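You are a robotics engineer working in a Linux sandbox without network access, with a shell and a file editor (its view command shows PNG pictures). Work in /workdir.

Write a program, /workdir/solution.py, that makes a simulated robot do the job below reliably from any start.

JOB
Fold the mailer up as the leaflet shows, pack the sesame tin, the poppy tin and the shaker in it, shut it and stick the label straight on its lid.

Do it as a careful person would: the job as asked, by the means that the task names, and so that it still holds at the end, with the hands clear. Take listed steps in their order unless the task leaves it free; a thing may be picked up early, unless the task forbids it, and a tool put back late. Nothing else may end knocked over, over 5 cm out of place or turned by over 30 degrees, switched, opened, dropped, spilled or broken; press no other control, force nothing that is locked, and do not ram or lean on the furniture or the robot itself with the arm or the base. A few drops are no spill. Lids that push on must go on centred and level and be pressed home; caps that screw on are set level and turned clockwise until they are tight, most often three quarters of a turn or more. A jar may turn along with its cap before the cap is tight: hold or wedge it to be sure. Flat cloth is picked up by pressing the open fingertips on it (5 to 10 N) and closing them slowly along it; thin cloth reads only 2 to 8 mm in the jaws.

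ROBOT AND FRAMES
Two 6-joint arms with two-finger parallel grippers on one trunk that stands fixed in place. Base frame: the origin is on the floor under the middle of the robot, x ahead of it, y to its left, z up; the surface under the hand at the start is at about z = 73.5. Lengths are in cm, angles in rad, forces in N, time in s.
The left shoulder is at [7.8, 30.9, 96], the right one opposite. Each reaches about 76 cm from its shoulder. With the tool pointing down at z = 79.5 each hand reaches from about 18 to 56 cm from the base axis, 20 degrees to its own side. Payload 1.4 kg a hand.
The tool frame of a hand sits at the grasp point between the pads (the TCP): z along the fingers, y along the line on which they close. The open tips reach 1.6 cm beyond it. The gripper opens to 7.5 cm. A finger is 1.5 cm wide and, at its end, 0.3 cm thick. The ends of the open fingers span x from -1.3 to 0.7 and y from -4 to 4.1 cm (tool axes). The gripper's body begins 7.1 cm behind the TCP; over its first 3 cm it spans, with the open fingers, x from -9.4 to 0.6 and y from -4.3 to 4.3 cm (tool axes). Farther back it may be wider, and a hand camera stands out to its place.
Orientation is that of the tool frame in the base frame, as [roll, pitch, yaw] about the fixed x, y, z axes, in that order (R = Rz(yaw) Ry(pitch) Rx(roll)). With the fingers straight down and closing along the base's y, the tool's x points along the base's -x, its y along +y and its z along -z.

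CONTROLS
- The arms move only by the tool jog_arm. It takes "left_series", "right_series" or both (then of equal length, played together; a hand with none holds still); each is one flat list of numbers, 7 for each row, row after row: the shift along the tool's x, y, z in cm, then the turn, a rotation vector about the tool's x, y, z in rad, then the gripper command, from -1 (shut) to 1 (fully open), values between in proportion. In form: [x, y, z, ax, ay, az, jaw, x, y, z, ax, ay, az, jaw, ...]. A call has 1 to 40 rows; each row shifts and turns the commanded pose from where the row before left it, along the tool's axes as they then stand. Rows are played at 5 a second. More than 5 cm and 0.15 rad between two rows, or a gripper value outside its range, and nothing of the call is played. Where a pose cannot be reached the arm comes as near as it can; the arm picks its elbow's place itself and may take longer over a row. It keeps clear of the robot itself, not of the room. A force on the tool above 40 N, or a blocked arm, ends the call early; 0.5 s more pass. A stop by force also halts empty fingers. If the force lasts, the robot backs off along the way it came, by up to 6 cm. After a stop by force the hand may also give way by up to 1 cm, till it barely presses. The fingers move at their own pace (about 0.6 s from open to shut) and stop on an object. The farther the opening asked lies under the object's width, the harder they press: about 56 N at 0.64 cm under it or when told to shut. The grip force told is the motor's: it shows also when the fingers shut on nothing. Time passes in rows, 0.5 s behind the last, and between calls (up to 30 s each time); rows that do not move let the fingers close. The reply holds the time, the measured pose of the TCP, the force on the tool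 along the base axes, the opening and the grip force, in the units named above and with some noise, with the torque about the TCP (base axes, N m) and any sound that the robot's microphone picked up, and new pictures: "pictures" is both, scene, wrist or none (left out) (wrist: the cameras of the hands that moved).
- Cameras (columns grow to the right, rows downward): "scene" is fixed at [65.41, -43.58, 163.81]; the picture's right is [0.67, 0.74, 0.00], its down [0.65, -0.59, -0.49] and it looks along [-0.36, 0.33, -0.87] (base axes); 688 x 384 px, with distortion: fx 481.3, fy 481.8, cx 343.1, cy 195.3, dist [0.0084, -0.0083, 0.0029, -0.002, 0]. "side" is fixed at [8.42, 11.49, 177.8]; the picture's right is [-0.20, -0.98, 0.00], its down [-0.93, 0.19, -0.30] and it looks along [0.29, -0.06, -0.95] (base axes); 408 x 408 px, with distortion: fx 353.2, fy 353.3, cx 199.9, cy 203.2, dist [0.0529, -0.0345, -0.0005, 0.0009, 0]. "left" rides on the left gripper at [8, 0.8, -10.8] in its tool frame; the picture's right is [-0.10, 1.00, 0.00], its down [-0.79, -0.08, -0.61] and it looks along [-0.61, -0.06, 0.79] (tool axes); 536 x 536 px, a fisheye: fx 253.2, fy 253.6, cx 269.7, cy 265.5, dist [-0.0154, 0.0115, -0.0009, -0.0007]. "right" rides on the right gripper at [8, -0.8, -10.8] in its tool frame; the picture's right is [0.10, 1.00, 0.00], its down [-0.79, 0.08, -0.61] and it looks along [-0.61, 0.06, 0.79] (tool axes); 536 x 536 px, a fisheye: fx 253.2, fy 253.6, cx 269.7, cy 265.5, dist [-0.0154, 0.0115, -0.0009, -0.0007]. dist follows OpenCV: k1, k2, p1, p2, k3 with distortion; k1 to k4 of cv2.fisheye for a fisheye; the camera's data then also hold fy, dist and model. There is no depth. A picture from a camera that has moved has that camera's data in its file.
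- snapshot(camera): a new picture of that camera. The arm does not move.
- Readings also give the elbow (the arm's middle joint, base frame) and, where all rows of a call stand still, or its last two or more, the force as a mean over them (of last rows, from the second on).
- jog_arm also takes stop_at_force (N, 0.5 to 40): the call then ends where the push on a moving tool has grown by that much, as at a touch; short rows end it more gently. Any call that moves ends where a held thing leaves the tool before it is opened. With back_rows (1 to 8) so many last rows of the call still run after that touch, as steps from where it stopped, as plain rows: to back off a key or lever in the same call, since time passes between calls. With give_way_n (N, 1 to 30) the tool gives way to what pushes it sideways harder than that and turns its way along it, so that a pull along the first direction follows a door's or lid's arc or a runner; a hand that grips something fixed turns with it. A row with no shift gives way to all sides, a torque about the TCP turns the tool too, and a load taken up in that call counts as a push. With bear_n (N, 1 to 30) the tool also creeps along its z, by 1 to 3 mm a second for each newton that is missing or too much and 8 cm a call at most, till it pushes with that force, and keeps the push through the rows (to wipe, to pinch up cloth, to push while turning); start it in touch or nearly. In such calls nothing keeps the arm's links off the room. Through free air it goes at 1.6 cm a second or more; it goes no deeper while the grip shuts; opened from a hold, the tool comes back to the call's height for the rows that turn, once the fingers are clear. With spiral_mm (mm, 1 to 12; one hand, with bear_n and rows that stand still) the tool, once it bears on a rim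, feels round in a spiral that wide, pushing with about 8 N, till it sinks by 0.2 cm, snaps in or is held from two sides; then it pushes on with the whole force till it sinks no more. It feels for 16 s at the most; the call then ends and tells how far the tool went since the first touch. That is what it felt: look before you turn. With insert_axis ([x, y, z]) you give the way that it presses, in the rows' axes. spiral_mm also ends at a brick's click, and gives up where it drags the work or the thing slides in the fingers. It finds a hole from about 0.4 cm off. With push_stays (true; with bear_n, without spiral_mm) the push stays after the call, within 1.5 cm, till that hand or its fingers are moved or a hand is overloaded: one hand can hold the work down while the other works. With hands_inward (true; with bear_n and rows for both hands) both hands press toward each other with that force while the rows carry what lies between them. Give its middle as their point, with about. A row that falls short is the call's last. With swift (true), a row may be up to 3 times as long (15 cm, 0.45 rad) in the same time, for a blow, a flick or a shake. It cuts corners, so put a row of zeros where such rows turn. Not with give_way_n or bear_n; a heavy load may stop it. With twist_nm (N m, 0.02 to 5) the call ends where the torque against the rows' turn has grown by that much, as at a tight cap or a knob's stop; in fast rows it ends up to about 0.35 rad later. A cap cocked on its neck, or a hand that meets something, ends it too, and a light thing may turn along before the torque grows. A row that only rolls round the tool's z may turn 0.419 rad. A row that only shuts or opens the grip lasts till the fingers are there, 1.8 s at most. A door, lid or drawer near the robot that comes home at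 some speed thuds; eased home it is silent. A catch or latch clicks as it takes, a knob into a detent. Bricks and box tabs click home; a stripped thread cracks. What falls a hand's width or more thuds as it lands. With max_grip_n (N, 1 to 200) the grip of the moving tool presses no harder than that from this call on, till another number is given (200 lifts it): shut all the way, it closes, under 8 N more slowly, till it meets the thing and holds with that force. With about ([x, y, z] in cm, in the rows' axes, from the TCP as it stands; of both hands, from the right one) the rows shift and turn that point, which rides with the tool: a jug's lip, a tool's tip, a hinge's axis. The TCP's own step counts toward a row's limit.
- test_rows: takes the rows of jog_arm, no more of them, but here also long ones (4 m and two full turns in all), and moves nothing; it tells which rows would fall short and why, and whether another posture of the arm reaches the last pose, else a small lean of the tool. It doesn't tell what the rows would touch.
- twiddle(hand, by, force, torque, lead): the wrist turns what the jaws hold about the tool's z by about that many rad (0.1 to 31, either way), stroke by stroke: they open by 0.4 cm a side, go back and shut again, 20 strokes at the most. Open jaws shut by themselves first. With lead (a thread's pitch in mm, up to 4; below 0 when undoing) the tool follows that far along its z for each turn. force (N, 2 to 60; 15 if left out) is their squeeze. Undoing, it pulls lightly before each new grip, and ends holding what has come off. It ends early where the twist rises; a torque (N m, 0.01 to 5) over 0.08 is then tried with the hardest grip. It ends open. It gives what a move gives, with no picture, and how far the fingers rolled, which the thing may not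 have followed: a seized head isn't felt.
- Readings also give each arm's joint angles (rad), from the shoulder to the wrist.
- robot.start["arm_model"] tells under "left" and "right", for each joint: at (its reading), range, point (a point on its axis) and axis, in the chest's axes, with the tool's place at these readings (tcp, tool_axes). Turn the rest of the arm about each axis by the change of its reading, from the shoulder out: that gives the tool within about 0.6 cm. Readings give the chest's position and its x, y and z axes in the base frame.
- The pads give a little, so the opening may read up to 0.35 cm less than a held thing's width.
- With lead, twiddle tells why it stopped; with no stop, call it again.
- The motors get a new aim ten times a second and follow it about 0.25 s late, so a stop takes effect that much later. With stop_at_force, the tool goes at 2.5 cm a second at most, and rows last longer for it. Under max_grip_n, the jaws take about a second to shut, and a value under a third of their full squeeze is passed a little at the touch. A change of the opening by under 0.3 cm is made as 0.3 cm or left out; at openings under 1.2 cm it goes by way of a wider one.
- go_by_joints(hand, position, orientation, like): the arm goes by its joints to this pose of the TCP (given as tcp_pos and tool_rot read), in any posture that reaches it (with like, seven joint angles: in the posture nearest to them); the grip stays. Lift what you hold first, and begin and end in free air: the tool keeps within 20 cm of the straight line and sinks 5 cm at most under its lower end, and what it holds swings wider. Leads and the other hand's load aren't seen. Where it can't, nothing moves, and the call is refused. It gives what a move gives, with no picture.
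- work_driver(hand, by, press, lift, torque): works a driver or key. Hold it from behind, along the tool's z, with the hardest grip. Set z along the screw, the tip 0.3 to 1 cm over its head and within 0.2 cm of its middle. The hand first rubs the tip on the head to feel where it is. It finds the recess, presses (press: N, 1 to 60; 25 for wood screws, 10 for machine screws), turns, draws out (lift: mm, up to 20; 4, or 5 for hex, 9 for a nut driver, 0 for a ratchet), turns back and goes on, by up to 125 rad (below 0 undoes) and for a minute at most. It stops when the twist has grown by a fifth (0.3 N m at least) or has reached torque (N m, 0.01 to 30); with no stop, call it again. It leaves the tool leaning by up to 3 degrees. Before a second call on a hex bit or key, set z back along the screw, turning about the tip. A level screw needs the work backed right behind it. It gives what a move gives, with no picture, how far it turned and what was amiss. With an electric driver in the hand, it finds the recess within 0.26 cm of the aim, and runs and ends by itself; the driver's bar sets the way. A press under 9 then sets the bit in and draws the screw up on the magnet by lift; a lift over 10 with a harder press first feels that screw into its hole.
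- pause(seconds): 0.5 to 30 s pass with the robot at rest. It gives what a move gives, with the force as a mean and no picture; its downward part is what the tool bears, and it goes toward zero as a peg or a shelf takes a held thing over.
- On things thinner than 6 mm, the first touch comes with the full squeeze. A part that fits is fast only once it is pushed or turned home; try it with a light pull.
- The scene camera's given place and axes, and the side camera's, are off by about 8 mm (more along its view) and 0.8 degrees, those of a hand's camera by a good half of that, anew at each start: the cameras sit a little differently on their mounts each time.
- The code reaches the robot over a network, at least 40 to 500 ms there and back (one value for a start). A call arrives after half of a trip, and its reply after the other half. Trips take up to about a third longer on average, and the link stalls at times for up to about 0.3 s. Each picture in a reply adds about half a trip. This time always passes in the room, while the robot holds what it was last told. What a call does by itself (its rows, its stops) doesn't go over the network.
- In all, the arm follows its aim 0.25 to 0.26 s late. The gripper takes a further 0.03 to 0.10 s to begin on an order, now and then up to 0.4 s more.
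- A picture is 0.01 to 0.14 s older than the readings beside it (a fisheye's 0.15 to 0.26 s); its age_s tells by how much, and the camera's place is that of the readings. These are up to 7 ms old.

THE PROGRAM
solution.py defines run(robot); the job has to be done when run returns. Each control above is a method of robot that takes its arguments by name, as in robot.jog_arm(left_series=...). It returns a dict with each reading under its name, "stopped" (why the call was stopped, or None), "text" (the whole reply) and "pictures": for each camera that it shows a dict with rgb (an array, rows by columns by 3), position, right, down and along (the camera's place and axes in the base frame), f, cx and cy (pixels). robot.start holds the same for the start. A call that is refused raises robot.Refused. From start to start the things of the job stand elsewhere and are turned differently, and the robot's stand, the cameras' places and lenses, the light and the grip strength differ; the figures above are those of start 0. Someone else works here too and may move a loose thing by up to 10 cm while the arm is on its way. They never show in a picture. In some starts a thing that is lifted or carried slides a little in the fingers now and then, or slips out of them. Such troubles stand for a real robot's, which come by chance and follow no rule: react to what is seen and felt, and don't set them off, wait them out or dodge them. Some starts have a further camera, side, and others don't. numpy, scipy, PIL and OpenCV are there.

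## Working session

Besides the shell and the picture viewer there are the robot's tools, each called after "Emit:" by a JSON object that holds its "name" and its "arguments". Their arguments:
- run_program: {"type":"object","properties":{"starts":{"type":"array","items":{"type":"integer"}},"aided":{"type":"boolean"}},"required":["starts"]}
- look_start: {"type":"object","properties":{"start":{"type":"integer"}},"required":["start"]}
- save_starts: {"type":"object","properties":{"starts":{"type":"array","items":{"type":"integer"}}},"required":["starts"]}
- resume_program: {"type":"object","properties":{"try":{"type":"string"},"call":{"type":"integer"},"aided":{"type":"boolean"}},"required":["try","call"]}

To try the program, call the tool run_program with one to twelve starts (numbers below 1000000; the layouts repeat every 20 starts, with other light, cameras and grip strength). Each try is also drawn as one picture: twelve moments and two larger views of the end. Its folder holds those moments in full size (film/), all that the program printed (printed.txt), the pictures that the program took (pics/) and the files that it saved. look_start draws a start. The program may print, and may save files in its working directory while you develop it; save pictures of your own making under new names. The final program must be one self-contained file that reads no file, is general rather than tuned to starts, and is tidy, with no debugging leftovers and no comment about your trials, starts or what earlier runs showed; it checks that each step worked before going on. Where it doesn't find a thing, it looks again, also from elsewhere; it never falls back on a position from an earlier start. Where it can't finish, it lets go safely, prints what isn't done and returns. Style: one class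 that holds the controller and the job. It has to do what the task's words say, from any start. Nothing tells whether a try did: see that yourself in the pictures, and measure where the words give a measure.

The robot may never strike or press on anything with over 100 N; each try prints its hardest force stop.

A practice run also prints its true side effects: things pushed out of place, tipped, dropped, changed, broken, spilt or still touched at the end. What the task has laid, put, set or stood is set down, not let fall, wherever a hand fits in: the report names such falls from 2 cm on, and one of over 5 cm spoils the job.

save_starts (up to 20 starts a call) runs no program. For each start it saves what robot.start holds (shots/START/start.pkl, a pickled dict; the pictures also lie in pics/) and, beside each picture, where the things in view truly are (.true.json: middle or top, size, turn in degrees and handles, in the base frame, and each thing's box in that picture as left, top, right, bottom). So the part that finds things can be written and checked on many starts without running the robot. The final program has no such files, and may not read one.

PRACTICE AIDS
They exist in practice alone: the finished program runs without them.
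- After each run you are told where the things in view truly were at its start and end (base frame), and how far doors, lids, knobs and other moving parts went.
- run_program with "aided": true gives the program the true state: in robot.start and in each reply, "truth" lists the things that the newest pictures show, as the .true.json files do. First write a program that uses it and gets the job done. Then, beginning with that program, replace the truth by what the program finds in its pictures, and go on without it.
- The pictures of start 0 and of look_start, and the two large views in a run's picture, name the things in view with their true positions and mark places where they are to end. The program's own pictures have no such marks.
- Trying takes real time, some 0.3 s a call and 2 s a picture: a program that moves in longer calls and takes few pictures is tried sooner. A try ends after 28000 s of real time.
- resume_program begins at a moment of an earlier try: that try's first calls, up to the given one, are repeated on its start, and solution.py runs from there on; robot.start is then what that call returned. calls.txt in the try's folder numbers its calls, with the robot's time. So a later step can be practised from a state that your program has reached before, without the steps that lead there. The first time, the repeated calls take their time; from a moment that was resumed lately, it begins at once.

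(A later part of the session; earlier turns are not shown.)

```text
truly, parts that move: mailer right outer wall turns from 90 (shut) to 0 (open) degrees: 0 at the start, 0 to 90 on the way, 89.5 at the end; mailer right wall top turns from 90 (shut) to 0 (open) degrees: 0 at the start, 0 to 85.8 on the way, 84.7 at the end; mailer right back ear turns from 90 (shut) to 0 (open) degrees: 0 at the start, 0 to 91.2 on the way, 89.5 at the end; mailer right front ear turns from 90 (shut) to 0 (open) degrees: -0 at the start, -10.3 to 172.1 on the way, 89.5 at the end; mailer back wall turns from 90 (shut) to 0 (open) degrees: -0 at the start, -0 to 92.4 on the way, 91.3 at the end; mailer front wall turns from 90 (shut) to 0 (open) degrees: 0 at the start, 0 to 139.3 on the way, 90.7 at the end; mailer right inner wall turns from 90 (shut) to 0 (open) degrees: 0 at the start, -0.1 to 111.9 on the way, 94.6 at the end; mailer right lid wing turns from 90 (shut) to 0 (open) degrees: 0 at the start, 0 to 172 on the way, 94.3 at the end

start 6: the program ran to its end; ended at 567 s after 123 calls; force stops 1, the hardest at 40 N; side effects: none; picture: runs/062_start6/film.png
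truly, at the start (base frame, cm): mailer middle [22.5, 0.3, 73.6], turned -87.0 degrees; sesame tin middle [51.1, 24.9, 74.7], turned 3.0 degrees; mailer inside top [22.9, 0.3, 73.8], turned -87.0 degrees; poppy tin middle [40.0, 24.0, 74.7], turned 164.0 degrees; shaker middle [36.5, 38.8, 75.2], turned 117.0 degrees; label middle [32.5, -34.8, 81.0], turned -61.0 degrees; mailer back wall middle [31.0, 0.8, 73.6], turned to -0.0 degrees (shut 90.0, open 0.0); mailer right back ear middle [31.6, -12.2, 73.6], turned to 0.0 degrees (shut 90.0, open 0.0); mailer right outer wall middle [23.2, -13.4, 73.6], turned to 0.0 degrees (shut 90.0, open 0.0); mailer lid middle [39.4, 1.2, 73.6], turned to -0.0 degrees (shut 90.0, open 0.0); mailer front wall middle [14.0, -0.1, 73.6], turned to -0.0 degrees (shut 90.0, open 0.0); mailer right wall top middle [23.4, -16.7, 73.6], turned to 0.0 degrees (shut 90.0, open 0.0); mailer right lid wing middle [40.1, -10.6, 73.6], turned to 0.0 degrees (shut 90.0, open 0.0); mailer left back ear middle [30.2, 13.7, 73.6], turned to 0.0 degrees (shut 90.0, open 0.0); mailer right front ear middle [14.8, -13.1, 73.6], turned to -0.0 degrees (shut 90.0, open 0.0); mailer left inner wall middle [21.4, 20.4, 73.6], turned to 0.0 degrees (shut 90.0, open 0.0)
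truly, at the end (base frame, cm): mailer middle [41.8, 9.2, 73.6], turned -92.0 degrees; sesame tin middle [54.1, 49.7, 74.7], turned 32.0 degrees; mailer inside top [42.2, 9.2, 73.8], turned -92.0 degrees; poppy tin middle [44.1, 49.9, 74.7], turned -158.0 degrees; shaker middle [33.3, 49.6, 75.2], turned 136.0 degrees; label middle [32.5, -34.8, 81.0], turned -61.0 degrees; mailer right lid wing middle [47.0, -2.9, 85.0], turned to 0.1 degrees (shut 90.0, open 0.0); mailer right wall top middle [41.3, -1.3, 79.5], turned to 82.3 degrees (shut 90.0, open 0.0); mailer left lid wing middle [48.0, 20.8, 85.0], turned to 0.2 degrees (shut 90.0, open 0.0); mailer left wall top middle [42.2, 19.7, 79.5], turned to 83.1 degrees (shut 90.0, open 0.0); mailer right outer wall middle [41.3, -1.7, 76.6], turned to 89.6 degrees (shut 90.0, open 0.0); mailer right front ear middle [38.2, -1.2, 76.4], turned to 89.5 degrees (shut 90.0, open 0.0); mailer right inner wall middle [41.3, -0.9, 76.7], turned to 96.9 degrees (shut 90.0, open 0.0); mailer left outer wall middle [42.2, 20.0, 76.6], turned to 89.6 degrees (shut 90.0, open 0.0); mailer left inner wall middle [42.2, 19.3, 76.7], turned to 96.2 degrees (shut 90.0, open 0.0); mailer left back ear middle [45.4, 19.6, 76.4], turned to 89.5 degrees (shut 90.0, open 0.0)
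truly, parts that move: mailer back wall turns from 90 (shut) to 0 (open) degrees: -0 at the start, -0.2 to 92.4 on the way, 89.6 at the end; mailer right back ear turns from 90 (shut) to 0 (open) degrees: 0 at the start, 0 to 91.4 on the way, 89.5 at the end; mailer right outer wall turns from 90 (shut) to 0 (open) degrees: 0 at the start, 0 to 90.4 on the way, 89.6 at the end; mailer lid turns from 90 (shut) to 0 (open) degrees: -0 at the start, -0.6 to 0.1 on the way, -0.2 at the end; mailer front wall turns from 90 (shut) to 0 (open) degrees: -0 at the start, -0 to 140.2 on the way, 89.9 at the end; mailer right wall top turns from 90 (shut) to 0 (open) degrees: 0 at the start, 0 to 84 on the way, 82.3 at the end; mailer right lid wing turns from 90 (shut) to 0 (open) degrees: 0 at the start, 0 to 0.1 on the way, 0.1 at the end; mailer left back ear turns from 90 (shut) to 0 (open) degrees: 0 at the start, 0 to 91 on the way, 89.5 at the end
While trying to roll the right side wall: stopped in row 8 (right hand): the force on the tool passed its limit at 40 N (the readings are from after the stop); the commanded pose is now the measured one
While trying to roll the right side wall: the tabs didn't click
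While trying to roll the right side wall: the tabs didn't click
While trying to roll the right side wall: the tabs didn't click
While trying to roll the right side wall: the tabs didn't click

start 9: the program ran to its end; ended at 802 s after 158 calls; force stops 0; side effects: none; picture: runs/062_start9/film.png
truly, at the start (base frame, cm): mailer middle [29.0, -1.5, 73.6], turned -127.0 degrees; sesame tin middle [36.8, 38.8, 74.7], turned 52.0 degrees; mailer inside top [29.3, -1.7, 73.8], turned -127.0 degrees; poppy tin middle [51.8, 8.1, 74.7], turned 168.0 degrees; shaker middle [46.5, 31.3, 75.2], turned -143.0 degrees; label middle [33.8, -39.5, 81.0], turned -91.0 degrees; mailer back wall middle [35.8, -6.7, 73.6], turned to -0.0 degrees (shut 90.0, open 0.0); mailer right back ear middle [27.8, -16.9, 73.6], turned to 0.0 degrees (shut 90.0, open 0.0); mailer right outer wall middle [20.7, -12.5, 73.6], turned to 0.0 degrees (shut 90.0, open 0.0); mailer lid middle [42.5, -11.7, 73.6], turned to -0.0 degrees (shut 90.0, open 0.0); mailer right lid wing middle [35.4, -21.2, 73.6], turned to 0.0 degrees (shut 90.0, open 0.0); mailer left front ear middle [30.1, 13.9, 73.6], turned to -0.0 degrees (shut 90.0, open 0.0); mailer right wall top middle [18.7, -15.0, 73.6], turned to 0.0 degrees (shut 90.0, open 0.0); mailer front wall middle [22.2, 3.6, 73.6], turned to 0.0 degrees (shut 90.0, open 0.0); mailer right inner wall middle [16.8, -17.6, 73.6], turned to 0.0 degrees (shut 90.0, open 0.0); mailer right front ear middle [14.4, -6.8, 73.6], turned to -0.0 degrees (shut 90.0, open 0.0)
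truly, at the end (base frame, cm): mailer middle [43.8, 4.7, 73.6], turned -62.0 degrees; sesame tin middle [47.6, -0.2, 75.0], turned -28.0 degrees; mailer inside top [44.1, 4.9, 73.8], turned -62.0 degrees; poppy tin middle [44.7, 4.5, 75.0], turned 123.0 degrees; shaker middle [41.4, 10.2, 75.5], turned 151.0 degrees; label middle [33.8, -39.5, 81.0], turned -91.0 degrees; mailer left wall top middle [38.9, 14.0, 79.5], turned to 83.5 degrees (shut 90.0, open 0.0); mailer left back ear middle [41.6, 15.5, 76.4], turned to 89.5 degrees (shut 90.0, open 0.0); mailer left outer wall middle [38.7, 14.3, 76.6], turned to 89.6 degrees (shut 90.0, open 0.0); mailer right front ear middle [45.8, -6.0, 76.4], turned to 89.8 degrees (shut 90.0, open 0.0); mailer left inner wall middle [39.0, 13.7, 76.7], turned to 95.7 degrees (shut 90.0, open 0.0); mailer right wall top middle [48.7, -4.6, 79.5], turned to 84.9 degrees (shut 90.0, open 0.0); mailer left lid wing middle [39.5, 12.9, 77.2], turned to 103.2 degrees (shut 90.0, open 0.0); mailer left front ear middle [36.1, 12.5, 76.4], turned to 89.6 degrees (shut 90.0, open 0.0); mailer right outer wall middle [48.8, -4.9, 76.6], turned to 89.5 degrees (shut 90.0, open 0.0); mailer right lid wing middle [48.2, -3.6, 77.1], turned to 97.9 degrees (shut 90.0, open 0.0)
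truly, parts that move: mailer back wall turns from 90 (shut) to 0 (open) degrees: -0 at the start, -0 to 92.4 on the way, 90.9 at the end; mailer right back ear turns from 90 (shut) to 0 (open) degrees: 0 at the start, 0 to 91.1 on the way, 89.5 at the end; mailer right outer wall turns from 90 (shut) to 0 (open) degrees: 0 at the start, 0 to 90.4 on the way, 89.5 at the end; mailer lid turns from 90 (shut) to 0 (open) degrees: -0 at the start, -0.6 to 91.5 on the way, 91.5 at the end; mailer right lid wing turns from 90 (shut) to 0 (open) degrees: 0 at the start, 0 to 172 on the way, 97.9 at the end; mailer left front ear turns from 90 (shut) to 0 (open) degrees: -0 at the start, -13.6 to 172.1 on the way, 89.6 at the end; mailer right wall top turns from 90 (shut) to 0 (open) degrees: 0 at the start, 0 to 85.1 on the way, 84.9 at the end; mailer front wall turns from 90 (shut) to 0 (open) degrees: 0 at the start, 0 to 139.6 on the way, 89.3 at the end
While trying to stick the label on: a pose was out of reach
While trying to stick the label on: a pose was out of reach
While trying to stick the label on: a pose was out of reach
While trying to stick the label on: a pose was out of reach
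While trying to stick the label on: a pose was out of reach

start 10: the program ran to its end; ended at 545 s after 121 calls; force stops 2, the hardest at 40 N; side effects: none; picture: runs/062_start10/film.png
truly, at the start (base frame, cm): mailer middle [35.1, -11.0, 73.6], turned -76.0 degrees; sesame tin middle [51.0, 29.3, 74.7], turned -170.0 degrees; mailer inside top [35.5, -10.9, 73.8], turned -76.0 degrees; poppy tin middle [57.1, 15.7, 74.7], turned 38.0 degrees; shaker middle [40.4, 22.3, 75.2], turned -137.0 degrees; label middle [35.4, -40.6, 81.0], turned -105.0 degrees; mailer right outer wall middle [38.5, -24.3, 73.6], turned to 0.0 degrees (shut 90.0, open 0.0); mailer right front ear middle [30.1, -25.6, 73.6], turned to -0.0 degrees (shut 90.0, open 0.0); mailer front wall middle [26.8, -13.1, 73.6], turned to 0.0 degrees (shut 90.0, open 0.0); mailer right wall top middle [39.3, -27.4, 73.6], turned to 0.0 degrees (shut 90.0, open 0.0); mailer right back ear middle [46.5, -21.5, 73.6], turned to 0.0 degrees (shut 90.0, open 0.0); mailer right inner wall middle [40.1, -30.5, 73.6], turned to 0.0 degrees (shut 90.0, open 0.0); mailer back wall middle [43.4, -8.9, 73.6], turned to -0.0 degrees (shut 90.0, open 0.0); label feeder middle [39.1, -41.6, 77.2], turned -105.0 degrees; mailer right lid wing middle [54.5, -18.3, 73.6], turned to 0.0 degrees (shut 90.0, open 0.0); mailer lid middle [51.5, -6.8, 73.6], turned to -0.0 degrees (shut 90.0, open 0.0)
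truly, at the end (base frame, cm): mailer middle [41.3, 7.2, 73.6], turned -95.0 degrees; sesame tin middle [55.4, 48.8, 74.7], turned -150.0 degrees; mailer inside top [41.7, 7.1, 73.8], turned -95.0 degrees; poppy tin middle [33.4, 48.5, 74.7], turned 89.0 degrees; shaker middle [44.6, 48.9, 75.2], turned -97.0 degrees; label middle [35.4, -40.6, 81.0], turned -105.0 degrees; mailer right lid wing middle [46.1, -5.1, 85.0], turned to 0.0 degrees (shut 90.0, open 0.0); mailer left lid wing middle [48.1, 18.5, 85.0], turned to 0.1 degrees (shut 90.0, open 0.0); mailer right wall top middle [40.4, -3.3, 79.5], turned to 85.9 degrees (shut 90.0, open 0.0); mailer left wall top middle [42.2, 17.7, 79.5], turned to 83.0 degrees (shut 90.0, open 0.0); mailer left front ear middle [39.0, 17.9, 76.4], turned to 89.7 degrees (shut 90.0, open 0.0); mailer right outer wall middle [40.4, -3.6, 76.6], turned to 89.5 degrees (shut 90.0, open 0.0); mailer left outer wall middle [42.2, 18.0, 76.6], turned to 89.6 degrees (shut 90.0, open 0.0); mailer right inner wall middle [40.5, -2.9, 76.6], turned to 93.4 degrees (shut 90.0, open 0.0); mailer left inner wall middle [42.2, 17.3, 76.7], turned to 96.2 degrees (shut 90.0, open 0.0); mailer right back ear middle [43.6, -3.6, 76.4], turned to 89.5 degrees (shut 90.0, open 0.0)
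truly, parts that move: mailer right outer wall turns from 90 (shut) to 0 (open) degrees: 0 at the start, 0 to 90.4 on the way, 89.5 at the end; mailer right front ear turns from 90 (shut) to 0 (open) degrees: -0 at the start, -11.9 to 172.1 on the way, 89.5 at the end; mailer front wall turns from 90 (shut) to 0 (open) degrees: 0 at the start, 0 to 138.5 on the way, 89.5 at the end; mailer right wall top turns from 90 (shut) to 0 (open) degrees: 0 at the start, -0.1 to 86.8 on the way, 85.9 at the end; mailer right back ear turns from 90 (shut) to 0 (open) degrees: 0 at the start, 0 to 91.2 on the way, 89.5 at the end; mailer right inner wall turns from 90 (shut) to 0 (open) degrees: 0 at the start, -0.2 to 110.3 on the way, 93.4 at the end; mailer back wall turns from 90 (shut) to 0 (open) degrees: -0 at the start, -0 to 92.4 on the way, 89.5 at the end; mailer right lid wing turns from 90 (shut) to 0 (open) degrees: 0 at the start, 0 to 0.1 on the way, 0 at the end
While trying to roll the right side wall: stopped in row 8 (right hand): the force on the tool passed its limit at 40 N (the readings are from after the stop); the commanded pose is now the measured one
While trying to roll the right side wall: stopped in row 8 (right hand): the force on the tool passed its limit at 40 N (the readings are from after the stop); the commanded pose is now the measured one
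While trying to roll the right side wall: the tabs didn't click
While trying to roll the right side wall: the tabs didn't click
While trying to roll the right side wall: the tabs didn't click

start 11: the program ran to its end; ended at 701 s after 129 calls; force stops 1, the hardest at 42 N; side effects: none; picture: runs/062_start11/film.png
truly, at the start (base frame, cm): mailer middle [24.5, 4.5, 73.6], turned -80.0 degrees; sesame tin middle [56.9, 20.2, 74.7], turned 72.0 degrees; mailer inside top [24.9, 4.5, 73.8], turned -80.0 degrees; poppy tin middle [43.6, 28.6, 74.7], turned 134.0 degrees; shaker middle [30.5, 40.1, 75.2], turned -170.0 degrees; label middle [38.5, -21.4, 81.0], turned -128.0 degrees; mailer right outer wall middle [26.8, -9.1, 73.6], turned to 0.0 degrees (shut 90.0, open 0.0); mailer right back ear middle [34.9, -6.9, 73.6], turned to 0.0 degrees (shut 90.0, open 0.0); mailer right wall top middle [27.3, -12.3, 73.6], turned to 0.0 degrees (shut 90.0, open 0.0); mailer left lid wing middle [39.3, 19.0, 73.6], turned to 0.0 degrees (shut 90.0, open 0.0); mailer back wall middle [32.9, 5.9, 73.6], turned to -0.0 degrees (shut 90.0, open 0.0); mailer right front ear middle [18.3, -9.7, 73.6], turned to -0.0 degrees (shut 90.0, open 0.0); mailer right inner wall middle [27.8, -15.4, 73.6], turned to 0.0 degrees (shut 90.0, open 0.0); mailer left back ear middle [30.6, 18.7, 73.6], turned to 0.0 degrees (shut 90.0, open 0.0); mailer front wall middle [16.1, 3.1, 73.6], turned to -0.0 degrees (shut 90.0, open 0.0); mailer right lid wing middle [43.2, -4.4, 73.6], turned to 0.0 degrees (shut 90.0, open 0.0)
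truly, at the end (base frame, cm): mailer middle [42.8, 9.8, 73.6], turned -89.0 degrees; sesame tin middle [53.7, 50.7, 74.7], turned 107.0 degrees; mailer inside top [43.2, 9.8, 73.8], turned -89.0 degrees; poppy tin middle [43.3, 50.4, 74.7], turned 165.0 degrees; shaker middle [32.6, 50.2, 75.2], turned -176.0 degrees; label middle [38.5, -21.4, 81.0], turned -128.0 degrees; mailer left inner wall middle [42.5, 22.5, 80.9], turned to 72.7 degrees (shut 90.0, open 0.0); mailer right inner wall middle [43.2, -9.9, 76.6], turned to 0.2 degrees (shut 90.0, open 0.0); mailer left wall top middle [42.5, 24.3, 78.5], turned to 8.1 degrees (shut 90.0, open 0.0); mailer right wall top middle [43.1, -6.9, 75.6], turned to 0.3 degrees (shut 90.0, open 0.0); mailer right front ear middle [39.2, -0.3, 76.8], turned to 100.9 degrees (shut 90.0, open 0.0); mailer right outer wall middle [43.1, -3.8, 74.6], turned to 18.4 degrees (shut 90.0, open 0.0); mailer left outer wall middle [42.5, 22.4, 76.0], turned to 52.3 degrees (shut 90.0, open 0.0); mailer left front ear middle [38.8, 19.7, 76.8], turned to 100.6 degrees (shut 90.0, open 0.0); mailer right back ear middle [48.7, -0.6, 77.4], turned to 89.3 degrees (shut 90.0, open 0.0); mailer left back ear middle [48.3, 20.6, 77.4], turned to 84.5 degrees (shut 90.0, open 0.0)
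truly, parts that move: mailer right outer wall turns from 90 (shut) to 0 (open) degrees: 0 at the start, 0 to 21.1 on the way, 18.4 at the end; mailer right back ear turns from 90 (shut) to 0 (open) degrees: 0 at the start, 0 to 101 on the way, 89.3 at the end; mailer right wall top turns from 90 (shut) to 0 (open) degrees: 0 at the start, 0 to 0.6 on the way, 0.3 at the end; mailer left lid wing turns from 90 (shut) to 0 (open) degrees: 0 at the start, 0 to 0.4 on the way, 0.3 at the end; mailer back wall turns from 90 (shut) to 0 (open) degrees: -0 at the start, -0 to 92.4 on the way, 86.8 at the end; mailer right front ear turns from 90 (shut) to 0 (open) degrees: -0 at the start, -4.6 to 172 on the way, 100.9 at the end; mailer right inner wall turns from 90 (shut) to 0 (open) degrees: 0 at the start, -0.1 to 0.4 on the way, 0.2 at the end; mailer left back ear turns from 90 (shut) to 0 (open) degrees: 0 at the start, 0 to 163.4 on the way, 84.5 at the end
While trying to roll the left side wall: the tabs didn't click
While trying to roll the left side wall: the tabs didn't click
While trying to roll the left side wall: the tabs didn't click
While trying to roll the left side wall: the tabs didn't click
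While trying to roll the left side wall: stopped in row 8 (left hand): the force on the tool passed its limit at 42 N (the readings are from after the stop); the commanded pose is now the measured one

start 14: the program ran to its end; ended at 582 s after 129 calls; force stops 1, the hardest at 40 N; side effects: none; picture: runs/062_start14/film.png
truly, at the start (base frame, cm): mailer middle [24.1, 1.3, 73.6], turned -102.0 degrees; sesame tin middle [39.5, 25.3, 74.7], turned -103.0 degrees; mailer inside top [24.5, 1.2, 73.8], turned -102.0 degrees; poppy tin middle [42.7, 34.9, 74.7], turned 168.0 degrees; shaker middle [55.3, 33.0, 75.2], turned -76.0 degrees; label middle [36.8, -28.6, 81.0], turned -123.0 degrees; mailer back wall middle [32.5, -0.5, 73.6], turned to -0.0 degrees (shut 90.0, open 0.0); mailer right back ear middle [29.7, -13.2, 73.6], turned to 0.0 degrees (shut 90.0, open 0.0); mailer left inner wall middle [28.2, 21.0, 73.6], turned to 0.0 degrees (shut 90.0, open 0.0); mailer right outer wall middle [21.3, -12.2, 73.6], turned to 0.0 degrees (shut 90.0, open 0.0); mailer left wall top middle [27.5, 17.9, 73.6], turned to 0.0 degrees (shut 90.0, open 0.0); mailer lid middle [40.7, -2.2, 73.6], turned to -0.0 degrees (shut 90.0, open 0.0); mailer front wall middle [15.7, 3.0, 73.6], turned to -0.0 degrees (shut 90.0, open 0.0); mailer right wall top middle [20.6, -15.4, 73.6], turned to 0.0 degrees (shut 90.0, open 0.0); mailer left back ear middle [35.0, 12.3, 73.6], turned to 0.0 degrees (shut 90.0, open 0.0); mailer right lid wing middle [38.4, -13.8, 73.6], turned to 0.0 degrees (shut 90.0, open 0.0)
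truly, at the end (base frame, cm): mailer middle [43.0, 9.8, 73.6], turned -94.0 degrees; sesame tin middle [35.0, 48.6, 74.7], turned -63.0 degrees; mailer inside top [43.4, 9.7, 73.8], turned -94.0 degrees; poppy tin middle [45.3, 48.4, 74.7], turned -174.0 degrees; shaker middle [56.0, 48.4, 75.2], turned -59.0 degrees; label middle [36.8, -28.6, 81.0], turned -123.0 degrees; mailer right lid wing middle [48.0, -2.4, 85.0], turned to 0.1 degrees (shut 90.0, open 0.0); mailer left lid wing middle [49.6, 21.2, 85.0], turned to 1.0 degrees (shut 90.0, open 0.0); mailer right wall top middle [42.3, -0.7, 79.5], turned to 84.5 degrees (shut 90.0, open 0.0); mailer left wall top middle [43.8, 20.2, 79.5], turned to 82.5 degrees (shut 90.0, open 0.0); mailer left front ear middle [40.6, 20.5, 76.4], turned to 89.5 degrees (shut 90.0, open 0.0); mailer right outer wall middle [42.3, -1.1, 76.6], turned to 89.5 degrees (shut 90.0, open 0.0); mailer left outer wall middle [43.8, 20.6, 76.6], turned to 89.6 degrees (shut 90.0, open 0.0); mailer right inner wall middle [42.3, -0.4, 76.7], turned to 94.8 degrees (shut 90.0, open 0.0); mailer left inner wall middle [43.7, 19.9, 76.7], turned to 96.7 degrees (shut 90.0, open 0.0); mailer left back ear middle [46.9, 20.0, 76.4], turned to 89.5 degrees (shut 90.0, open 0.0)
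truly, parts that move: mailer back wall turns from 90 (shut) to 0 (open) degrees: -0 at the start, -0 to 92.4 on the way, 89.5 at the end; mailer right back ear turns from 90 (shut) to 0 (open) degrees: 0 at the start, 0 to 91.4 on the way, 89.5 at the end; mailer left inner wall turns from 90 (shut) to 0 (open) degrees: 0 at the start, 0 to 108.9 on the way, 96.7 at the end; mailer right outer wall turns from 90 (shut) to 0 (open) degrees: 0 at the start, 0 to 90 on the way, 89.5 at the end; mailer left wall top turns from 90 (shut) to 0 (open) degrees: 0 at the start, 0 to 83.7 on the way, 82.5 at the end; mailer lid turns from 90 (shut) to 0 (open) degrees: -0 at the start, -0.5 to 6.3 on the way, -0.3 at the end; mailer front wall turns from 90 (shut) to 0 (open) degrees: -0 at the start, -0 to 139.8 on the way, 89.8 at the end; mailer right wall top turns from 90 (shut) to 0 (open) degrees: 0 at the start, 0 to 85.7 on the way, 84.5 at the end
While trying to set the sesame tin aside: the sesame tin has moved
While trying to roll the right side wall: stopped in row 8 (right hand): the force on the tool passed its limit at 40 N (the readings are from after the stop); the commanded pose is now the measured one
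While trying to roll the right side wall: the tabs didn't click
While trying to roll the right side wall: the tabs didn't click
While trying to roll the right side wall: the tabs didn't click
While trying to roll the right side wall: the tabs didn't click

start 15: the program ran to its end; ended at 836 s after 172 calls; force stops 0; side effects: none; picture: runs/062_start15/film.png
truly, at the start (base frame, cm): mailer middle [35.4, 6.1, 73.6], turned -102.0 degrees; sesame tin middle [48.6, 30.6, 74.7], turned 19.0 degrees; mailer inside top [35.8, 6.1, 73.8], turned -102.0 degrees; poppy tin middle [61.1, 30.6, 74.7], turned 165.0 degrees; shaker middle [65.7, 39.2, 75.2], turned -172.0 degrees; label middle [59.0, -25.9, 81.0], turned -83.0 degrees; mailer left front ear middle [29.9, 20.6, 73.6], turned to -0.0 degrees (shut 90.0, open 0.0); mailer left wall top middle [39.0, 22.7, 73.6], turned to 0.0 degrees (shut 90.0, open 0.0); mailer left inner wall middle [39.7, 25.8, 73.6], turned to 0.0 degrees (shut 90.0, open 0.0); mailer left outer wall middle [38.3, 19.6, 73.6], turned to 0.0 degrees (shut 90.0, open 0.0); mailer right front ear middle [24.4, -4.7, 73.6], turned to -0.0 degrees (shut 90.0, open 0.0); mailer right outer wall middle [32.4, -7.3, 73.6], turned to 0.0 degrees (shut 90.0, open 0.0); mailer right wall top middle [31.7, -10.4, 73.6], turned to 0.0 degrees (shut 90.0, open 0.0); mailer front wall middle [27.0, 8.0, 73.6], turned to 0.0 degrees (shut 90.0, open 0.0); mailer right inner wall middle [31.0, -13.5, 73.6], turned to 0.0 degrees (shut 90.0, open 0.0); mailer left back ear middle [46.4, 17.0, 73.6], turned to 0.0 degrees (shut 90.0, open 0.0)
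truly, at the end (base frame, cm): mailer middle [40.6, 2.8, 73.6], turned -99.0 degrees; sesame tin middle [40.6, -2.8, 75.0], turned -82.0 degrees; mailer inside top [41.0, 2.7, 73.8], turned -99.0 degrees; poppy tin middle [41.5, 2.8, 75.0], turned 65.0 degrees; shaker middle [42.0, 8.9, 75.5], turned 79.0 degrees; label middle [59.0, -25.9, 81.0], turned -83.0 degrees; mailer right lid wing middle [43.8, -9.6, 85.0], turned to 15.7 degrees (shut 90.0, open 0.0); mailer right wall top middle [38.9, -7.6, 79.5], turned to 83.9 degrees (shut 90.0, open 0.0); mailer left wall top middle [42.2, 13.1, 79.5], turned to 81.0 degrees (shut 90.0, open 0.0); mailer left lid wing middle [45.6, 11.3, 85.0], turned to 103.6 degrees (shut 90.0, open 0.0); mailer left front ear middle [39.1, 13.6, 76.4], turned to 89.5 degrees (shut 90.0, open 0.0); mailer right outer wall middle [38.9, -8.0, 76.6], turned to 89.5 degrees (shut 90.0, open 0.0); mailer right front ear middle [35.8, -7.1, 76.4], turned to 89.5 degrees (shut 90.0, open 0.0); mailer right inner wall middle [39.0, -7.3, 76.7], turned to 95.3 degrees (shut 90.0, open 0.0); mailer left outer wall middle [42.3, 13.5, 76.6], turned to 89.6 degrees (shut 90.0, open 0.0); mailer left inner wall middle [42.1, 12.8, 76.7], turned to 98.2 degrees (shut 90.0, open 0.0)
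truly, parts that move: mailer left front ear turns from 90 (shut) to 0 (open) degrees: -0 at the start, -5.7 to 172.1 on the way, 89.5 at the end; mailer left wall top turns from 90 (shut) to 0 (open) degrees: 0 at the start, 0 to 83.8 on the way, 81 at the end; mailer left inner wall turns from 90 (shut) to 0 (open) degrees: 0 at the start, 0 to 110.5 on the way, 98.2 at the end; mailer left outer wall turns from 90 (shut) to 0 (open) degrees: 0 at the start, -0.2 to 90.6 on the way, 89.6 at the end; mailer right front ear turns from 90 (shut) to 0 (open) degrees: -0 at the start, -5.7 to 172.1 on the way, 89.5 at the end; mailer right outer wall turns from 90 (shut) to 0 (open) degrees: 0 at the start, 0 to 90.5 on the way, 89.5 at the end; mailer right wall top turns from 90 (shut) to 0 (open) degrees: 0 at the start, 0 to 84.6 on the way, 83.9 at the end; mailer front wall turns from 90 (shut) to 0 (open) degrees: 0 at the start, 0 to 134.2 on the way, 88.3 at the end
While trying to set the shaker aside: the shaker has moved
While trying to roll the right side wall: the tabs didn't click
While trying to crease the lid: a wing didn't fold
While trying to crease the lid: a wing didn't fold
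While trying to crease the lid: a wing didn't fold
While trying to crease the lid: a wing didn't fold
While trying to crease the lid: a wing didn't fold

start 17: the program ran to its end; ended at 676 s after 134 calls; force stops 0; side effects: none; picture: runs/062_start17/film.png
truly, at the start (base frame, cm): mailer middle [35.2, 12.8, 73.6], turned -79.0 degrees; sesame tin middle [66.7, 27.2, 74.7], turned -76.0 degrees; mailer inside top [35.6, 12.8, 73.8], turned -79.0 degrees; poppy tin middle [70.3, 38.1, 74.7], turned 177.0 degrees; shaker middle [47.2, 46.8, 75.2], turned 51.0 degrees; label middle [56.1, -16.1, 81.0], turned -64.0 degrees; mailer right front ear middle [29.5, -1.6, 73.6], turned to -0.0 degrees (shut 90.0, open 0.0); mailer right outer wall middle [37.9, -0.7, 73.6], turned to 0.0 degrees (shut 90.0, open 0.0); mailer right wall top middle [38.6, -3.9, 73.6], turned to 0.0 degrees (shut 90.0, open 0.0); mailer right inner wall middle [39.2, -7.0, 73.6], turned to 0.0 degrees (shut 90.0, open 0.0); mailer front wall middle [26.8, 11.1, 73.6], turned to 0.0 degrees (shut 90.0, open 0.0); mailer right back ear middle [46.0, 1.7, 73.6], turned to 0.0 degrees (shut 90.0, open 0.0); mailer left wall top middle [31.8, 29.4, 73.6], turned to 0.0 degrees (shut 90.0, open 0.0); mailer left inner wall middle [31.2, 32.5, 73.6], turned to 0.0 degrees (shut 90.0, open 0.0); mailer left front ear middle [24.4, 23.8, 73.6], turned to -0.0 degrees (shut 90.0, open 0.0); mailer left outer wall middle [32.5, 26.2, 73.6], turned to 0.0 degrees (shut 90.0, open 0.0)
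truly, at the end (base frame, cm): mailer middle [45.0, 5.3, 73.6], turned -63.0 degrees; sesame tin middle [48.2, 0.8, 75.0], turned -138.0 degrees; mailer inside top [45.3, 5.5, 73.8], turned -63.0 degrees; poppy tin middle [45.6, 6.5, 75.0], turned 106.0 degrees; shaker middle [42.7, 11.1, 75.5], turned -37.0 degrees; label middle [46.2, 3.4, 79.4], turned -63.0 degrees; mailer left wall top middle [40.2, 14.7, 79.5], turned to 83.9 degrees (shut 90.0, open 0.0); mailer left back ear middle [42.9, 16.1, 76.4], turned to 89.5 degrees (shut 90.0, open 0.0); mailer right front ear middle [46.9, -5.5, 76.4], turned to 89.8 degrees (shut 90.0, open 0.0); mailer right wall top middle [49.8, -4.0, 79.5], turned to 85.7 degrees (shut 90.0, open 0.0); mailer left outer wall middle [40.0, 15.0, 76.6], turned to 89.6 degrees (shut 90.0, open 0.0); mailer left inner wall middle [40.3, 14.4, 76.7], turned to 95.3 degrees (shut 90.0, open 0.0); mailer left lid wing middle [40.8, 13.6, 77.1], turned to 103.2 degrees (shut 90.0, open 0.0); mailer right outer wall middle [49.9, -4.3, 76.6], turned to 89.5 degrees (shut 90.0, open 0.0); mailer right inner wall middle [49.6, -3.7, 76.7], turned to 93.5 degrees (shut 90.0, open 0.0); mailer right lid wing middle [49.3, -2.9, 77.1], turned to 100.5 degrees (shut 90.0, open 0.0)
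truly, parts that move: mailer right front ear turns from 90 (shut) to 0 (open) degrees: -0 at the start, -10.2 to 172.1 on the way, 89.8 at the end; mailer right outer wall turns from 90 (shut) to 0 (open) degrees: 0 at the start, 0 to 89.9 on the way, 89.5 at the end; mailer right wall top turns from 90 (shut) to 0 (open) degrees: 0 at the start, 0 to 86.3 on the way, 85.7 at the end; mailer right inner wall turns from 90 (shut) to 0 (open) degrees: 0 at the start, 0 to 104.6 on the way, 93.5 at the end; mailer front wall turns from 90 (shut) to 0 (open) degrees: 0 at the start, 0 to 138.3 on the way, 89.3 at the end; mailer right back ear turns from 90 (shut) to 0 (open) degrees: 0 at the start, 0 to 91.3 on the way, 89.5 at the end; mailer left wall top turns from 90 (shut) to 0 (open) degrees: 0 at the start, 0 to 84.9 on the way, 83.9 at the end; mailer left inner wall turns from 90 (shut) to 0 (open) degrees: 0 at the start, 0 to 110.5 on the way, 95.3 at the end

start 18: the program ran to its end; ended at 557 s after 122 calls; force stops 1, the hardest at 40 N; side effects: none; picture: runs/062_start18/film.png
truly, at the start (base frame, cm): mailer middle [31.3, -11.3, 73.6], turned -85.0 degrees; sesame tin middle [52.9, 13.5, 74.7], turned 140.0 degrees; mailer inside top [31.7, -11.2, 73.8], turned -85.0 degrees; poppy tin middle [29.3, 16.6, 74.7], turned -83.0 degrees; shaker middle [42.8, 26.6, 75.2], turned -108.0 degrees; label middle [41.1, -33.5, 81.0], turned -127.0 degrees; mailer back wall middle [39.8, -10.5, 73.6], turned to -0.0 degrees (shut 90.0, open 0.0); mailer right back ear middle [40.7, -23.5, 73.6], turned to 0.0 degrees (shut 90.0, open 0.0); mailer right outer wall middle [32.4, -25.0, 73.6], turned to 0.0 degrees (shut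 90.0, open 0.0); mailer left inner wall middle [29.6, 8.8, 73.6], turned to 0.0 degrees (shut 90.0, open 0.0); mailer left wall top middle [29.9, 5.7, 73.6], turned to 0.0 degrees (shut 90.0, open 0.0); mailer right wall top middle [32.7, -28.2, 73.6], turned to 0.0 degrees (shut 90.0, open 0.0); mailer lid middle [48.2, -9.8, 73.6], turned to -0.0 degrees (shut 90.0, open 0.0); mailer left back ear middle [38.6, 2.4, 73.6], turned to 0.0 degrees (shut 90.0, open 0.0); mailer front wall middle [22.8, -12.0, 73.6], turned to 0.0 degrees (shut 90.0, open 0.0); mailer right lid wing middle [49.2, -21.6, 73.6], turned to 0.0 degrees (shut 90.0, open 0.0)
truly, at the end (base frame, cm): mailer middle [42.6, 8.4, 73.6], turned -91.0 degrees; sesame tin middle [53.6, 44.6, 74.7], turned 177.0 degrees; mailer inside top [43.0, 8.4, 73.8], turned -91.0 degrees; poppy tin middle [32.8, 44.8, 74.7], turned -2.0 degrees; shaker middle [43.2, 44.7, 75.2], turned -80.0 degrees; label middle [41.1, -33.5, 81.0], turned -127.0 degrees; mailer left lid wing middle [48.6, 20.1, 85.0], turned to 0.6 degrees (shut 90.0, open 0.0); mailer right lid wing middle [48.1, -3.6, 85.0], turned to 1.1 degrees (shut 90.0, open 0.0); mailer left wall top middle [42.8, 18.9, 79.5], turned to 83.5 degrees (shut 90.0, open 0.0); mailer right wall top middle [42.4, -2.1, 79.5], turned to 85.5 degrees (shut 90.0, open 0.0); mailer left front ear middle [39.7, 19.0, 76.4], turned to 89.5 degrees (shut 90.0, open 0.0); mailer left outer wall middle [42.8, 19.2, 76.6], turned to 89.5 degrees (shut 90.0, open 0.0); mailer right front ear middle [39.2, -2.1, 76.4], turned to 89.5 degrees (shut 90.0, open 0.0); mailer right outer wall middle [42.4, -2.5, 76.6], turned to 89.5 degrees (shut 90.0, open 0.0);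 mailer left inner wall middle [42.8, 18.5, 76.7], turned to 95.7 degrees (shut 90.0, open 0.0); mailer right inner wall middle [42.4, -1.7, 76.7], turned to 93.8 degrees (shut 90.0, open 0.0)
truly, parts that move: mailer back wall turns from 90 (shut) to 0 (open) degrees: -0 at the start, -0 to 92.4 on the way, 89.5 at the end; mailer right back ear turns from 90 (shut) to 0 (open) degrees: 0 at the start, 0 to 91.2 on the way, 89.5 at the end; mailer right outer wall turns from 90 (shut) to 0 (open) degrees: 0 at the start, -0.1 to 90.4 on the way, 89.5 at the end; mailer left inner wall turns from 90 (shut) to 0 (open) degrees: 0 at the start, 0 to 109.2 on the way, 95.7 at the end; mailer left wall top turns from 90 (shut) to 0 (open) degrees: 0 at the start, 0 to 84.9 on the way, 83.5 at the end; mailer right wall top turns from 90 (shut) to 0 (open) degrees: 0 at the start, 0 to 86.5 on the way, 85.5 at the end; mailer lid turns from 90 (shut) to 0 (open) degrees: -0 at the start, -0.6 to -0 on the way, -0.2 at the end; mailer left back ear turns from 90 (shut) to 0 (open) degrees: 0 at the start, 0 to 92.6 on the way, 89.5 at the end
While trying to roll the right side wall: stopped in row 8 (right hand): the force on the tool passed its limit at 40 N (the readings are from after the stop); the commanded pose is now the measured one
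While trying to roll the right side wall: the tabs didn't click
While trying to roll the right side wall: the tabs didn't click
While trying to roll the right side wall: the tabs didn't click
While trying to roll the right side wall: the tabs didn't click

start 19: the program ran to its end; ended at 641 s after 127 calls; force stops 1, the hardest at 40 N; side effects: none; picture: runs/062_start19/film.png
truly, at the start (base frame, cm): mailer middle [37.5, 8.9, 73.6], turned -76.0 degrees; sesame tin middle [49.0, 44.3, 74.7], turned 37.0 degrees; mailer inside top [37.9, 9.0, 73.8], turned -76.0 degrees; poppy tin middle [44.7, 33.3, 74.7], turned 7.0 degrees; shaker middle [63.6, 32.8, 75.2], turned 37.0 degrees; label middle [52.0, -17.6, 81.0], turned -80.0 degrees; mailer left inner wall middle [32.6, 28.5, 73.6], turned to 0.0 degrees (shut 90.0, open 0.0); mailer left wall top middle [33.4, 25.4, 73.6], turned to 0.0 degrees (shut 90.0, open 0.0); mailer left outer wall middle [34.2, 22.2, 73.6], turned to 0.0 degrees (shut 90.0, open 0.0); mailer left front ear middle [26.2, 19.4, 73.6], turned to -0.0 degrees (shut 90.0, open 0.0); mailer left back ear middle [42.5, 23.5, 73.6], turned to 0.0 degrees (shut 90.0, open 0.0); mailer front wall middle [29.2, 6.8, 73.6], turned to 0.0 degrees (shut 90.0, open 0.0); label feeder middle [55.7, -16.9, 77.2], turned -80.0 degrees; mailer left lid wing middle [51.1, 24.5, 73.6], turned to 0.0 degrees (shut 90.0, open 0.0); mailer back wall middle [45.8, 11.0, 73.6], turned to -0.0 degrees (shut 90.0, open 0.0); mailer right inner wall middle [42.4, -10.7, 73.6], turned to 0.0 degrees (shut 90.0, open 0.0)
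truly, at the end (base frame, cm): mailer middle [42.9, 6.3, 73.6], turned -97.0 degrees; sesame tin middle [49.0, 44.3, 74.7], turned 37.0 degrees; mailer inside top [43.3, 6.3, 73.8], turned -97.0 degrees; poppy tin middle [34.5, 48.7, 74.7], turned 37.0 degrees; shaker middle [56.7, 50.2, 75.2], turned 57.0 degrees; label middle [52.0, -17.6, 81.0], turned -80.0 degrees; mailer right lid wing middle [47.2, -6.1, 85.0], turned to 0.7 degrees (shut 90.0, open 0.0); mailer left wall top middle [44.2, 16.8, 79.5], turned to 82.8 degrees (shut 90.0, open 0.0); mailer left lid wing middle [50.0, 17.4, 85.0], turned to 0.9 degrees (shut 90.0, open 0.0); mailer right wall top middle [41.6, -4.1, 79.5], turned to 85.2 degrees (shut 90.0, open 0.0); mailer left front ear middle [41.0, 17.1, 76.4], turned to 89.6 degrees (shut 90.0, open 0.0); mailer left outer wall middle [44.2, 17.1, 76.6], turned to 89.6 degrees (shut 90.0, open 0.0); mailer right outer wall middle [41.6, -4.5, 76.6], turned to 89.5 degrees (shut 90.0, open 0.0); mailer left inner wall middle [44.1, 16.4, 76.7], turned to 96.5 degrees (shut 90.0, open 0.0); mailer right front ear middle [38.5, -3.7, 76.4], turned to 89.5 degrees (shut 90.0, open 0.0); mailer right inner wall middle [41.7, -3.7, 76.7], turned to 94.0 degrees (shut 90.0, open 0.0)
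truly, parts that move: mailer left inner wall turns from 90 (shut) to 0 (open) degrees: 0 at the start, 0 to 109.3 on the way, 96.5 at the end; mailer left wall top turns from 90 (shut) to 0 (open) degrees: 0 at the start, 0 to 83.8 on the way, 82.8 at the end; mailer left outer wall turns from 90 (shut) to 0 (open) degrees: 0 at the start, -0.7 to 90.4 on the way, 89.6 at the end; mailer left front ear turns from 90 (shut) to 0 (open) degrees: -0 at the start, -14.6 to 172.1 on the way, 89.6 at the end; mailer left back ear turns from 90 (shut) to 0 (open) degrees: 0 at the start, 0 to 91.3 on the way, 89.5 at the end; mailer front wall turns from 90 (shut) to 0 (open) degrees: 0 at the start, 0 to 139.4 on the way, 89.6 at the end; mailer left lid wing turns from 90 (shut) to 0 (open) degrees: 0 at the start, 0 to 1.1 on the way, 0.9 at the end; mailer back wall turns from 90 (shut) to 0 (open) degrees: -0 at the start, -0.1 to 92.4 on the way, 89.5 at the end
While trying to roll the right side wall: stopped in row 8 (right hand): the force on the tool passed its limit at 40 N (the readings are from after the stop); the commanded pose is now the measured one
While trying to roll the right side wall: the tabs didn't click
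While trying to roll the right side wall: the tabs didn't click
While trying to roll the right side wall: the tabs didn't click
While trying to roll the right side wall: the tabs didn't click
```

```bash
cd /workdir/dev
N=11 ./sh.py 062:1,6,2,17 10 | grep -v "confirm | S" | sed 's/the force on the tool passed its limit at//; s/(the readings are from after the//' | cut -c1-200
```

```text
#### 062_start1
== 10 roll the right side wall call 86 t 453 1000 | P[41.5 15.5 -12]
88 hold_front rw0.2 M=(42.7,8.8,-1,0)
89 act M=(42.2,15.3,-12,0) | S416 .95 [-.2 -.1 -.2] LOW=77~3/90 | P[42 15.2 -12.2]
90 confirm le[-.3 .1 -.5]w4.0 | S402 .91 [-.2 -.1 -.2]
91 confirm lw0.9 LIW=98 | S325 .87 [-.2 -.2 -.1]
92 roll_side_wall RIW=8 ROW=90 RWT=89
93 roll_side_wall re[.6 .3 1.1]w0.9 RFE=90 RIW=105 RWT=75
94 roll_side_wall !! heard: click, click stopped in row 8 (right hand):  40 N  [2.0, 1.6, -.4] re[1 .6 .5]w0.9 M=(42.7,15.3,-12,1) RIW=92 RWT=89
FAIL roll the right side wall stopped in row 8 (right hand):  40 N  stop); the commanded pose is now the measured one
95 let_go le[-.5 .1 -.4]w2.9 re[-.8 -.7 -.6]w3.0 M=(42.3,15.3,-13,0)
#### 062_start6
== 10 roll the right side wall call 81 t 394 896 | P[42 8 0]
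82 confirm FW=88 | S235 .88 [-.2 .2 -.4]
83 hold_front rw0.2 FW=90
84 act M=(42.1,7.8,0,0) | S420 .99 [-.2 0 -.3] | P[41.9 7.8 -.3]
86 confirm lw0.9 M=(42,8.1,0,0) | S404 .97 [0 0 -.5]
87 roll_side_wall re[.2 0 .6]w4.6 RIW=7 ROW=90 RWT=81
88 roll_side_wall re[.9 .2 1.3]w0.8 M=(42.1,8.3,0,0) RFE=90 RIW=111 RWT=69
89 roll_side_wall !! heard: click, click stopped in row 8 (right hand):  40 N  [2.7, 2.5, -.4] re[.9 .3 .5]w0.9 M=(42.4,8.3,0,1) RIW=96 RWT=84
FAIL roll the right side wall stopped in row 8 (right hand):  40 N  stop); the commanded pose is now the measured one
90 let_go re[-.8 -.4 -.5]w2.9 M=(42,8.4,-1,0)
#### 062_start2
== 10 roll the right side wall call 80 t 390 907 | P[42 8 0]
81 confirm FW=88 | S381 .88 [.1 0 -.3]
82 hold_front rw0.2 M=(38.3,4.4,-7,0)
83 act M=(42.1,8,0,0) | S476 .94 [.1 -.2 -.3] | P[42.2 7.8 -.3]
85 confirm lw0.9 M=(42,7.9,-1,0) | S371 .92 [.2 -.3 .6]
86 roll_side_wall re[.6 .3 .9]w4.8 RIW=6 ROW=90 RWT=66
87 roll_side_wall re[1.2 .7 1.3]w1.5 M=(42.1,8.1,0,0) RFE=90 RIW=90 RWT=78
88 roll_side_wall !! stopped in row 9 (right hand): the arm was blocked; the commanded pose is now the measured one [1.8, 1.2, -1.8] re[2.3 1.2 1]w1.8 M=(42.8,8.1,0,1)
FAIL roll the right side wall stopped in row 9 (right hand): the arm was blocked; the commanded pose is now the measured one
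89 let_go le[-.6 -.1 -.5]w2.9 re[-1.4 -.7 -.6]w3.8 M=(38.7,6.1,0,12) RIW=78 ROW=87 RWT=71
#### 062_start17
== 10 roll the right side wall call 79 t 391 879 | P[41.5 8.1 1.2]
80 confirm FW=90 | S390 .92 [-.6 .1 .3]
81 confirm lw0.9 M=(42,8.2,1,0) | S329 .91 [-.5 .1 0]
82 roll_side_wall RIW=7 ROW=90 RWT=86
83 roll_side_wall re[.8 .5 .8]w0.8 M=(42.1,8.4,1,0) RFE=90 RIW=105 RWT=76
84 roll_side_wall !! heard: click, click rw0.9 RIW=94 RWT=86
85 roll_side_wall
86 act
87 act | S389 .91 [-.6 .1 -.1] BW=89~0/88? FW=87~1/90? ROW=88~2/90 RWT=84~12/86 RIW=90~15/94
```

```bash
cd /workdir/dev; F='s/ (poppyt|sesame|shaker)=\([^)]*\)//g'; N=22 ./sh.py 062:11 9 | grep -v "confirm | S\|[a-z]$"| cut -c1-200; N=14 ./sh.py 062:15 12 | sed -E "$F" | grep -v "confirm | S\|[a-z]$" | cut -c1-200;  N=32 ./sh.py 062:4 12-13 | sed -E "$F" | grep -v "confirm | S\|[a-z]$" | cut -c1-200
```

```text
#### 062_start11
== 9 roll the left side wall call 78 t 440 954 | P[39.7 12 -.8]
80 confirm re[-.3 0 .5]w0.2 BW=87 M=(40,12.3,1,0) | S554 .87 [-.2 -.5 -1.1]
81 roll_side_wall le[.2 -.3 .5]w4.8 LIW=12 LOW=90 LWT=64
82 roll_side_wall le[1.2 -.1 .9]w0.8 LFE=90 LIW=121 LWT=58
83 roll_side_wall le[-.4 -.2 -.7]w1.0 M=(39.7,12.2,3,0)
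84 roll_side_wall LFE=88 LIW=69 LWT=36 M=(39.8,12.4,2,0)
85 let_go re[-.5 -.3 0]w2.2 BW=46 M=(39.4,12.4,2,0) RFE=98
86 act LOW=52 | S488 .91 [-.3 -.5 -1.4] BW=46~0/46? FW=71~1/79? LOW=52~1/52 LWT=46~10/36 LIW=41~11/69 | P[42 10 0]
88 hold_front rw0.2 BW=44 FW=90 M=(39.8,12.5,2,1)
89 act M=(42.6,10.8,2,0) | S461 .9 [-.3 -.7 -1.4] | P[42.3 10.1 .6]
91 confirm rw0.2 BW=87 FW=78 M=(42.6,10.4,4,0) | S509 .85 [-.5 -.5 -1.3]
92 roll_side_wall le[.4 -2.1 .9]w5.4 LFE=150 LIW=114 LOW=74 LWT=1 M=(43.4,9.8,3,2) RBE=93
93 roll_side_wall le[.4 -2 .9]w5.4
94 roll_side_wall le[-1.1 -.4 -.8]w5.6 LBE=87 LFE=158 LIW=97 LOW=62 LWT=22 M=(42.8,10.1,5,0)
95 roll_side_wall le[-.8 .8 -1.6]w5.5 LFE=147 LIW=99 LOW=69 LWT=-3 M=(42.2,14.2,8,18) RBE=95 RFE=104
96 let_go LFE=103 LIW=70 LOW=51 LWT=12 M=(42.1,12.7,11,0) RBE=91 RFE=101
97 act | S445 .97 [-.3 -.6 -1.5] BW=43~0/87? FW=80~2/78? LOW=50~1/51 LWT=41~9/12 LIW=39~10/70 | P[42 10 0]
#### 062_start15
== 12 crease the lid call 121 t 586 1364 | P[41 6 0]
123 hold_front rw0.2 M=(38.4,7.6,-11,0)
124 act re[.2 .2 .5] M=(39.9,4.9,-2,0) | S461 .97 [.2 1.3 1.6] | P[40.1 6.2 -.4]
126 hold_front rw0.2 M=(39.6,4.9,-3,0)
127 confirm rw0.2 | S362 .9 [.1 1.6 1.5]
128 sweep_wing le[0 .8 0]w0.6 LLW=172
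129 sweep_wing le[0 .8 0]w0.6
130 confirm le[0 .7 -.2]w0.6 | S367 .92 [.2 1.5 1.6]
131 sweep_wing re[1.1 -.9 0]w0.0 L=2 M=(39.1,5.2,-7,0) RLW=20
132 let_go LLW=103 M=(38.9,5.5,-12,0) TF=2
133 act | S440 .92 [.1 1.5 1.9] L=-4~3/2? TF=14~2/2? LLW=23~5/103 RLW=21~3/20 | P[41 6 0]
#### 062_start4
== 12 crease the lid call 106 t 525 1187 | P[40.9 12 1.4]
108 hold_front rw0.2
109 confirm rw0.2 | S311 .89 [-.2 -.2 -.4]
110 sweep_wing le[0 .7 -.2]w0.5 LLW=172
111 sweep_wing le[0 .7 -.2]w0.5
112 confirm le[0 .7 -.2]w0.5 L=1 M=(41.3,12.1,3,0) | S346 .88 [-.1 -.5 -1.7]
113 sweep_wing re[.1 -1 .1]w0.6 M=(41.4,11.9,4,0) RLW=172
114 crease_flap rw0.2 RLW=101
115 act le[.1 .5 -.2]w0.5 TF=63
116 act lw0.5 L=50 M=(41.9,11.4,5,0)
117 act LLW=104 M=(41.9,11.1,5,0)
118 act | S443 .99 [-.1 -.3 -1.2] L=35~1/50? TF=61~1/63? LLW=105~4/104 RLW=99~6/100
== 13 shut the lid call 118 t 593 1367 | P[41.8 10.8 3.8]
119 confirm L=33 | S279 .92 [-.2 -.4 -.6]
120 shut L=51 TF=76
121 shut le[-1.1 -.2 .2]w0.0 re[1 -1.3 -.8]w5.9 L=34 M=(41.3,10.7,10,0) TF=106
122 shut re[2.7 -1.2 1.4]w4.8 M=(41.1,10.7,9,0) TF=112
123 act L=27 M=(37.4,10.3,6,0) TF=58
124 act le[-.5 -.1 -.3] re[1.2 .8 1.2] L=29 M=(45.5,-7.2,-64,0) TF=44 | S391 .95 [-.3 -.7 -.6] L=29~1/29 TF=88~15/44 | P[41 8 -6]
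125 confirm !! stopped in row 5 (right hand): the held thing left the tool; the commanded pose is now the measured one [-1.3, 1.0, -.2] [-.8, -1.8, .2] le[-.1 -.5 -.3] re[-.9 -7.8 3.2]w4.5 L=60 M=(39.
126 confirm re[-.5 1 2.5]w4.5 L=64 M=(46.5,-7.2,-59,0) TF=-4 | S320 .77 [-.3 -.5 -.7]
127 hold_front re[-.2 5.3 5.2]w0.2 L=92 M=(50.8,-4.8,-65,0) TF=-91
128 act re[.2 .9 .1]w3.0 L=60 M=(39.9,4.1,-4,0) RLW=99 TF=-47
129 act L=49 M=(42.1,.2,11,0) | S382 .81 [-.4 -.2 -.8] | P[41.7 0 10.2]
130 confirm TF=-42 | S199 .65 [-.4 -.3 -.6]
131 shut re[-.3 -.1 -.7]w6.4 M=(42,.2,12,0)
132 shut le[-.8 0 .1]w0.0 re[1.9 -.4 .7]w6.1 M=(41.4,-.2,15,0) TF=-70
133 shut re[3.8 -.1 3.2]w4.7 L=51 TF=-76
134 act L=57 M=(41.4,-.1,14,0) TF=-41
135 act | S411 .93 [-.4 -.2 -.9] L=48~1/57? TF=-12~3/-41? | P[41 -.3 13.1]
```

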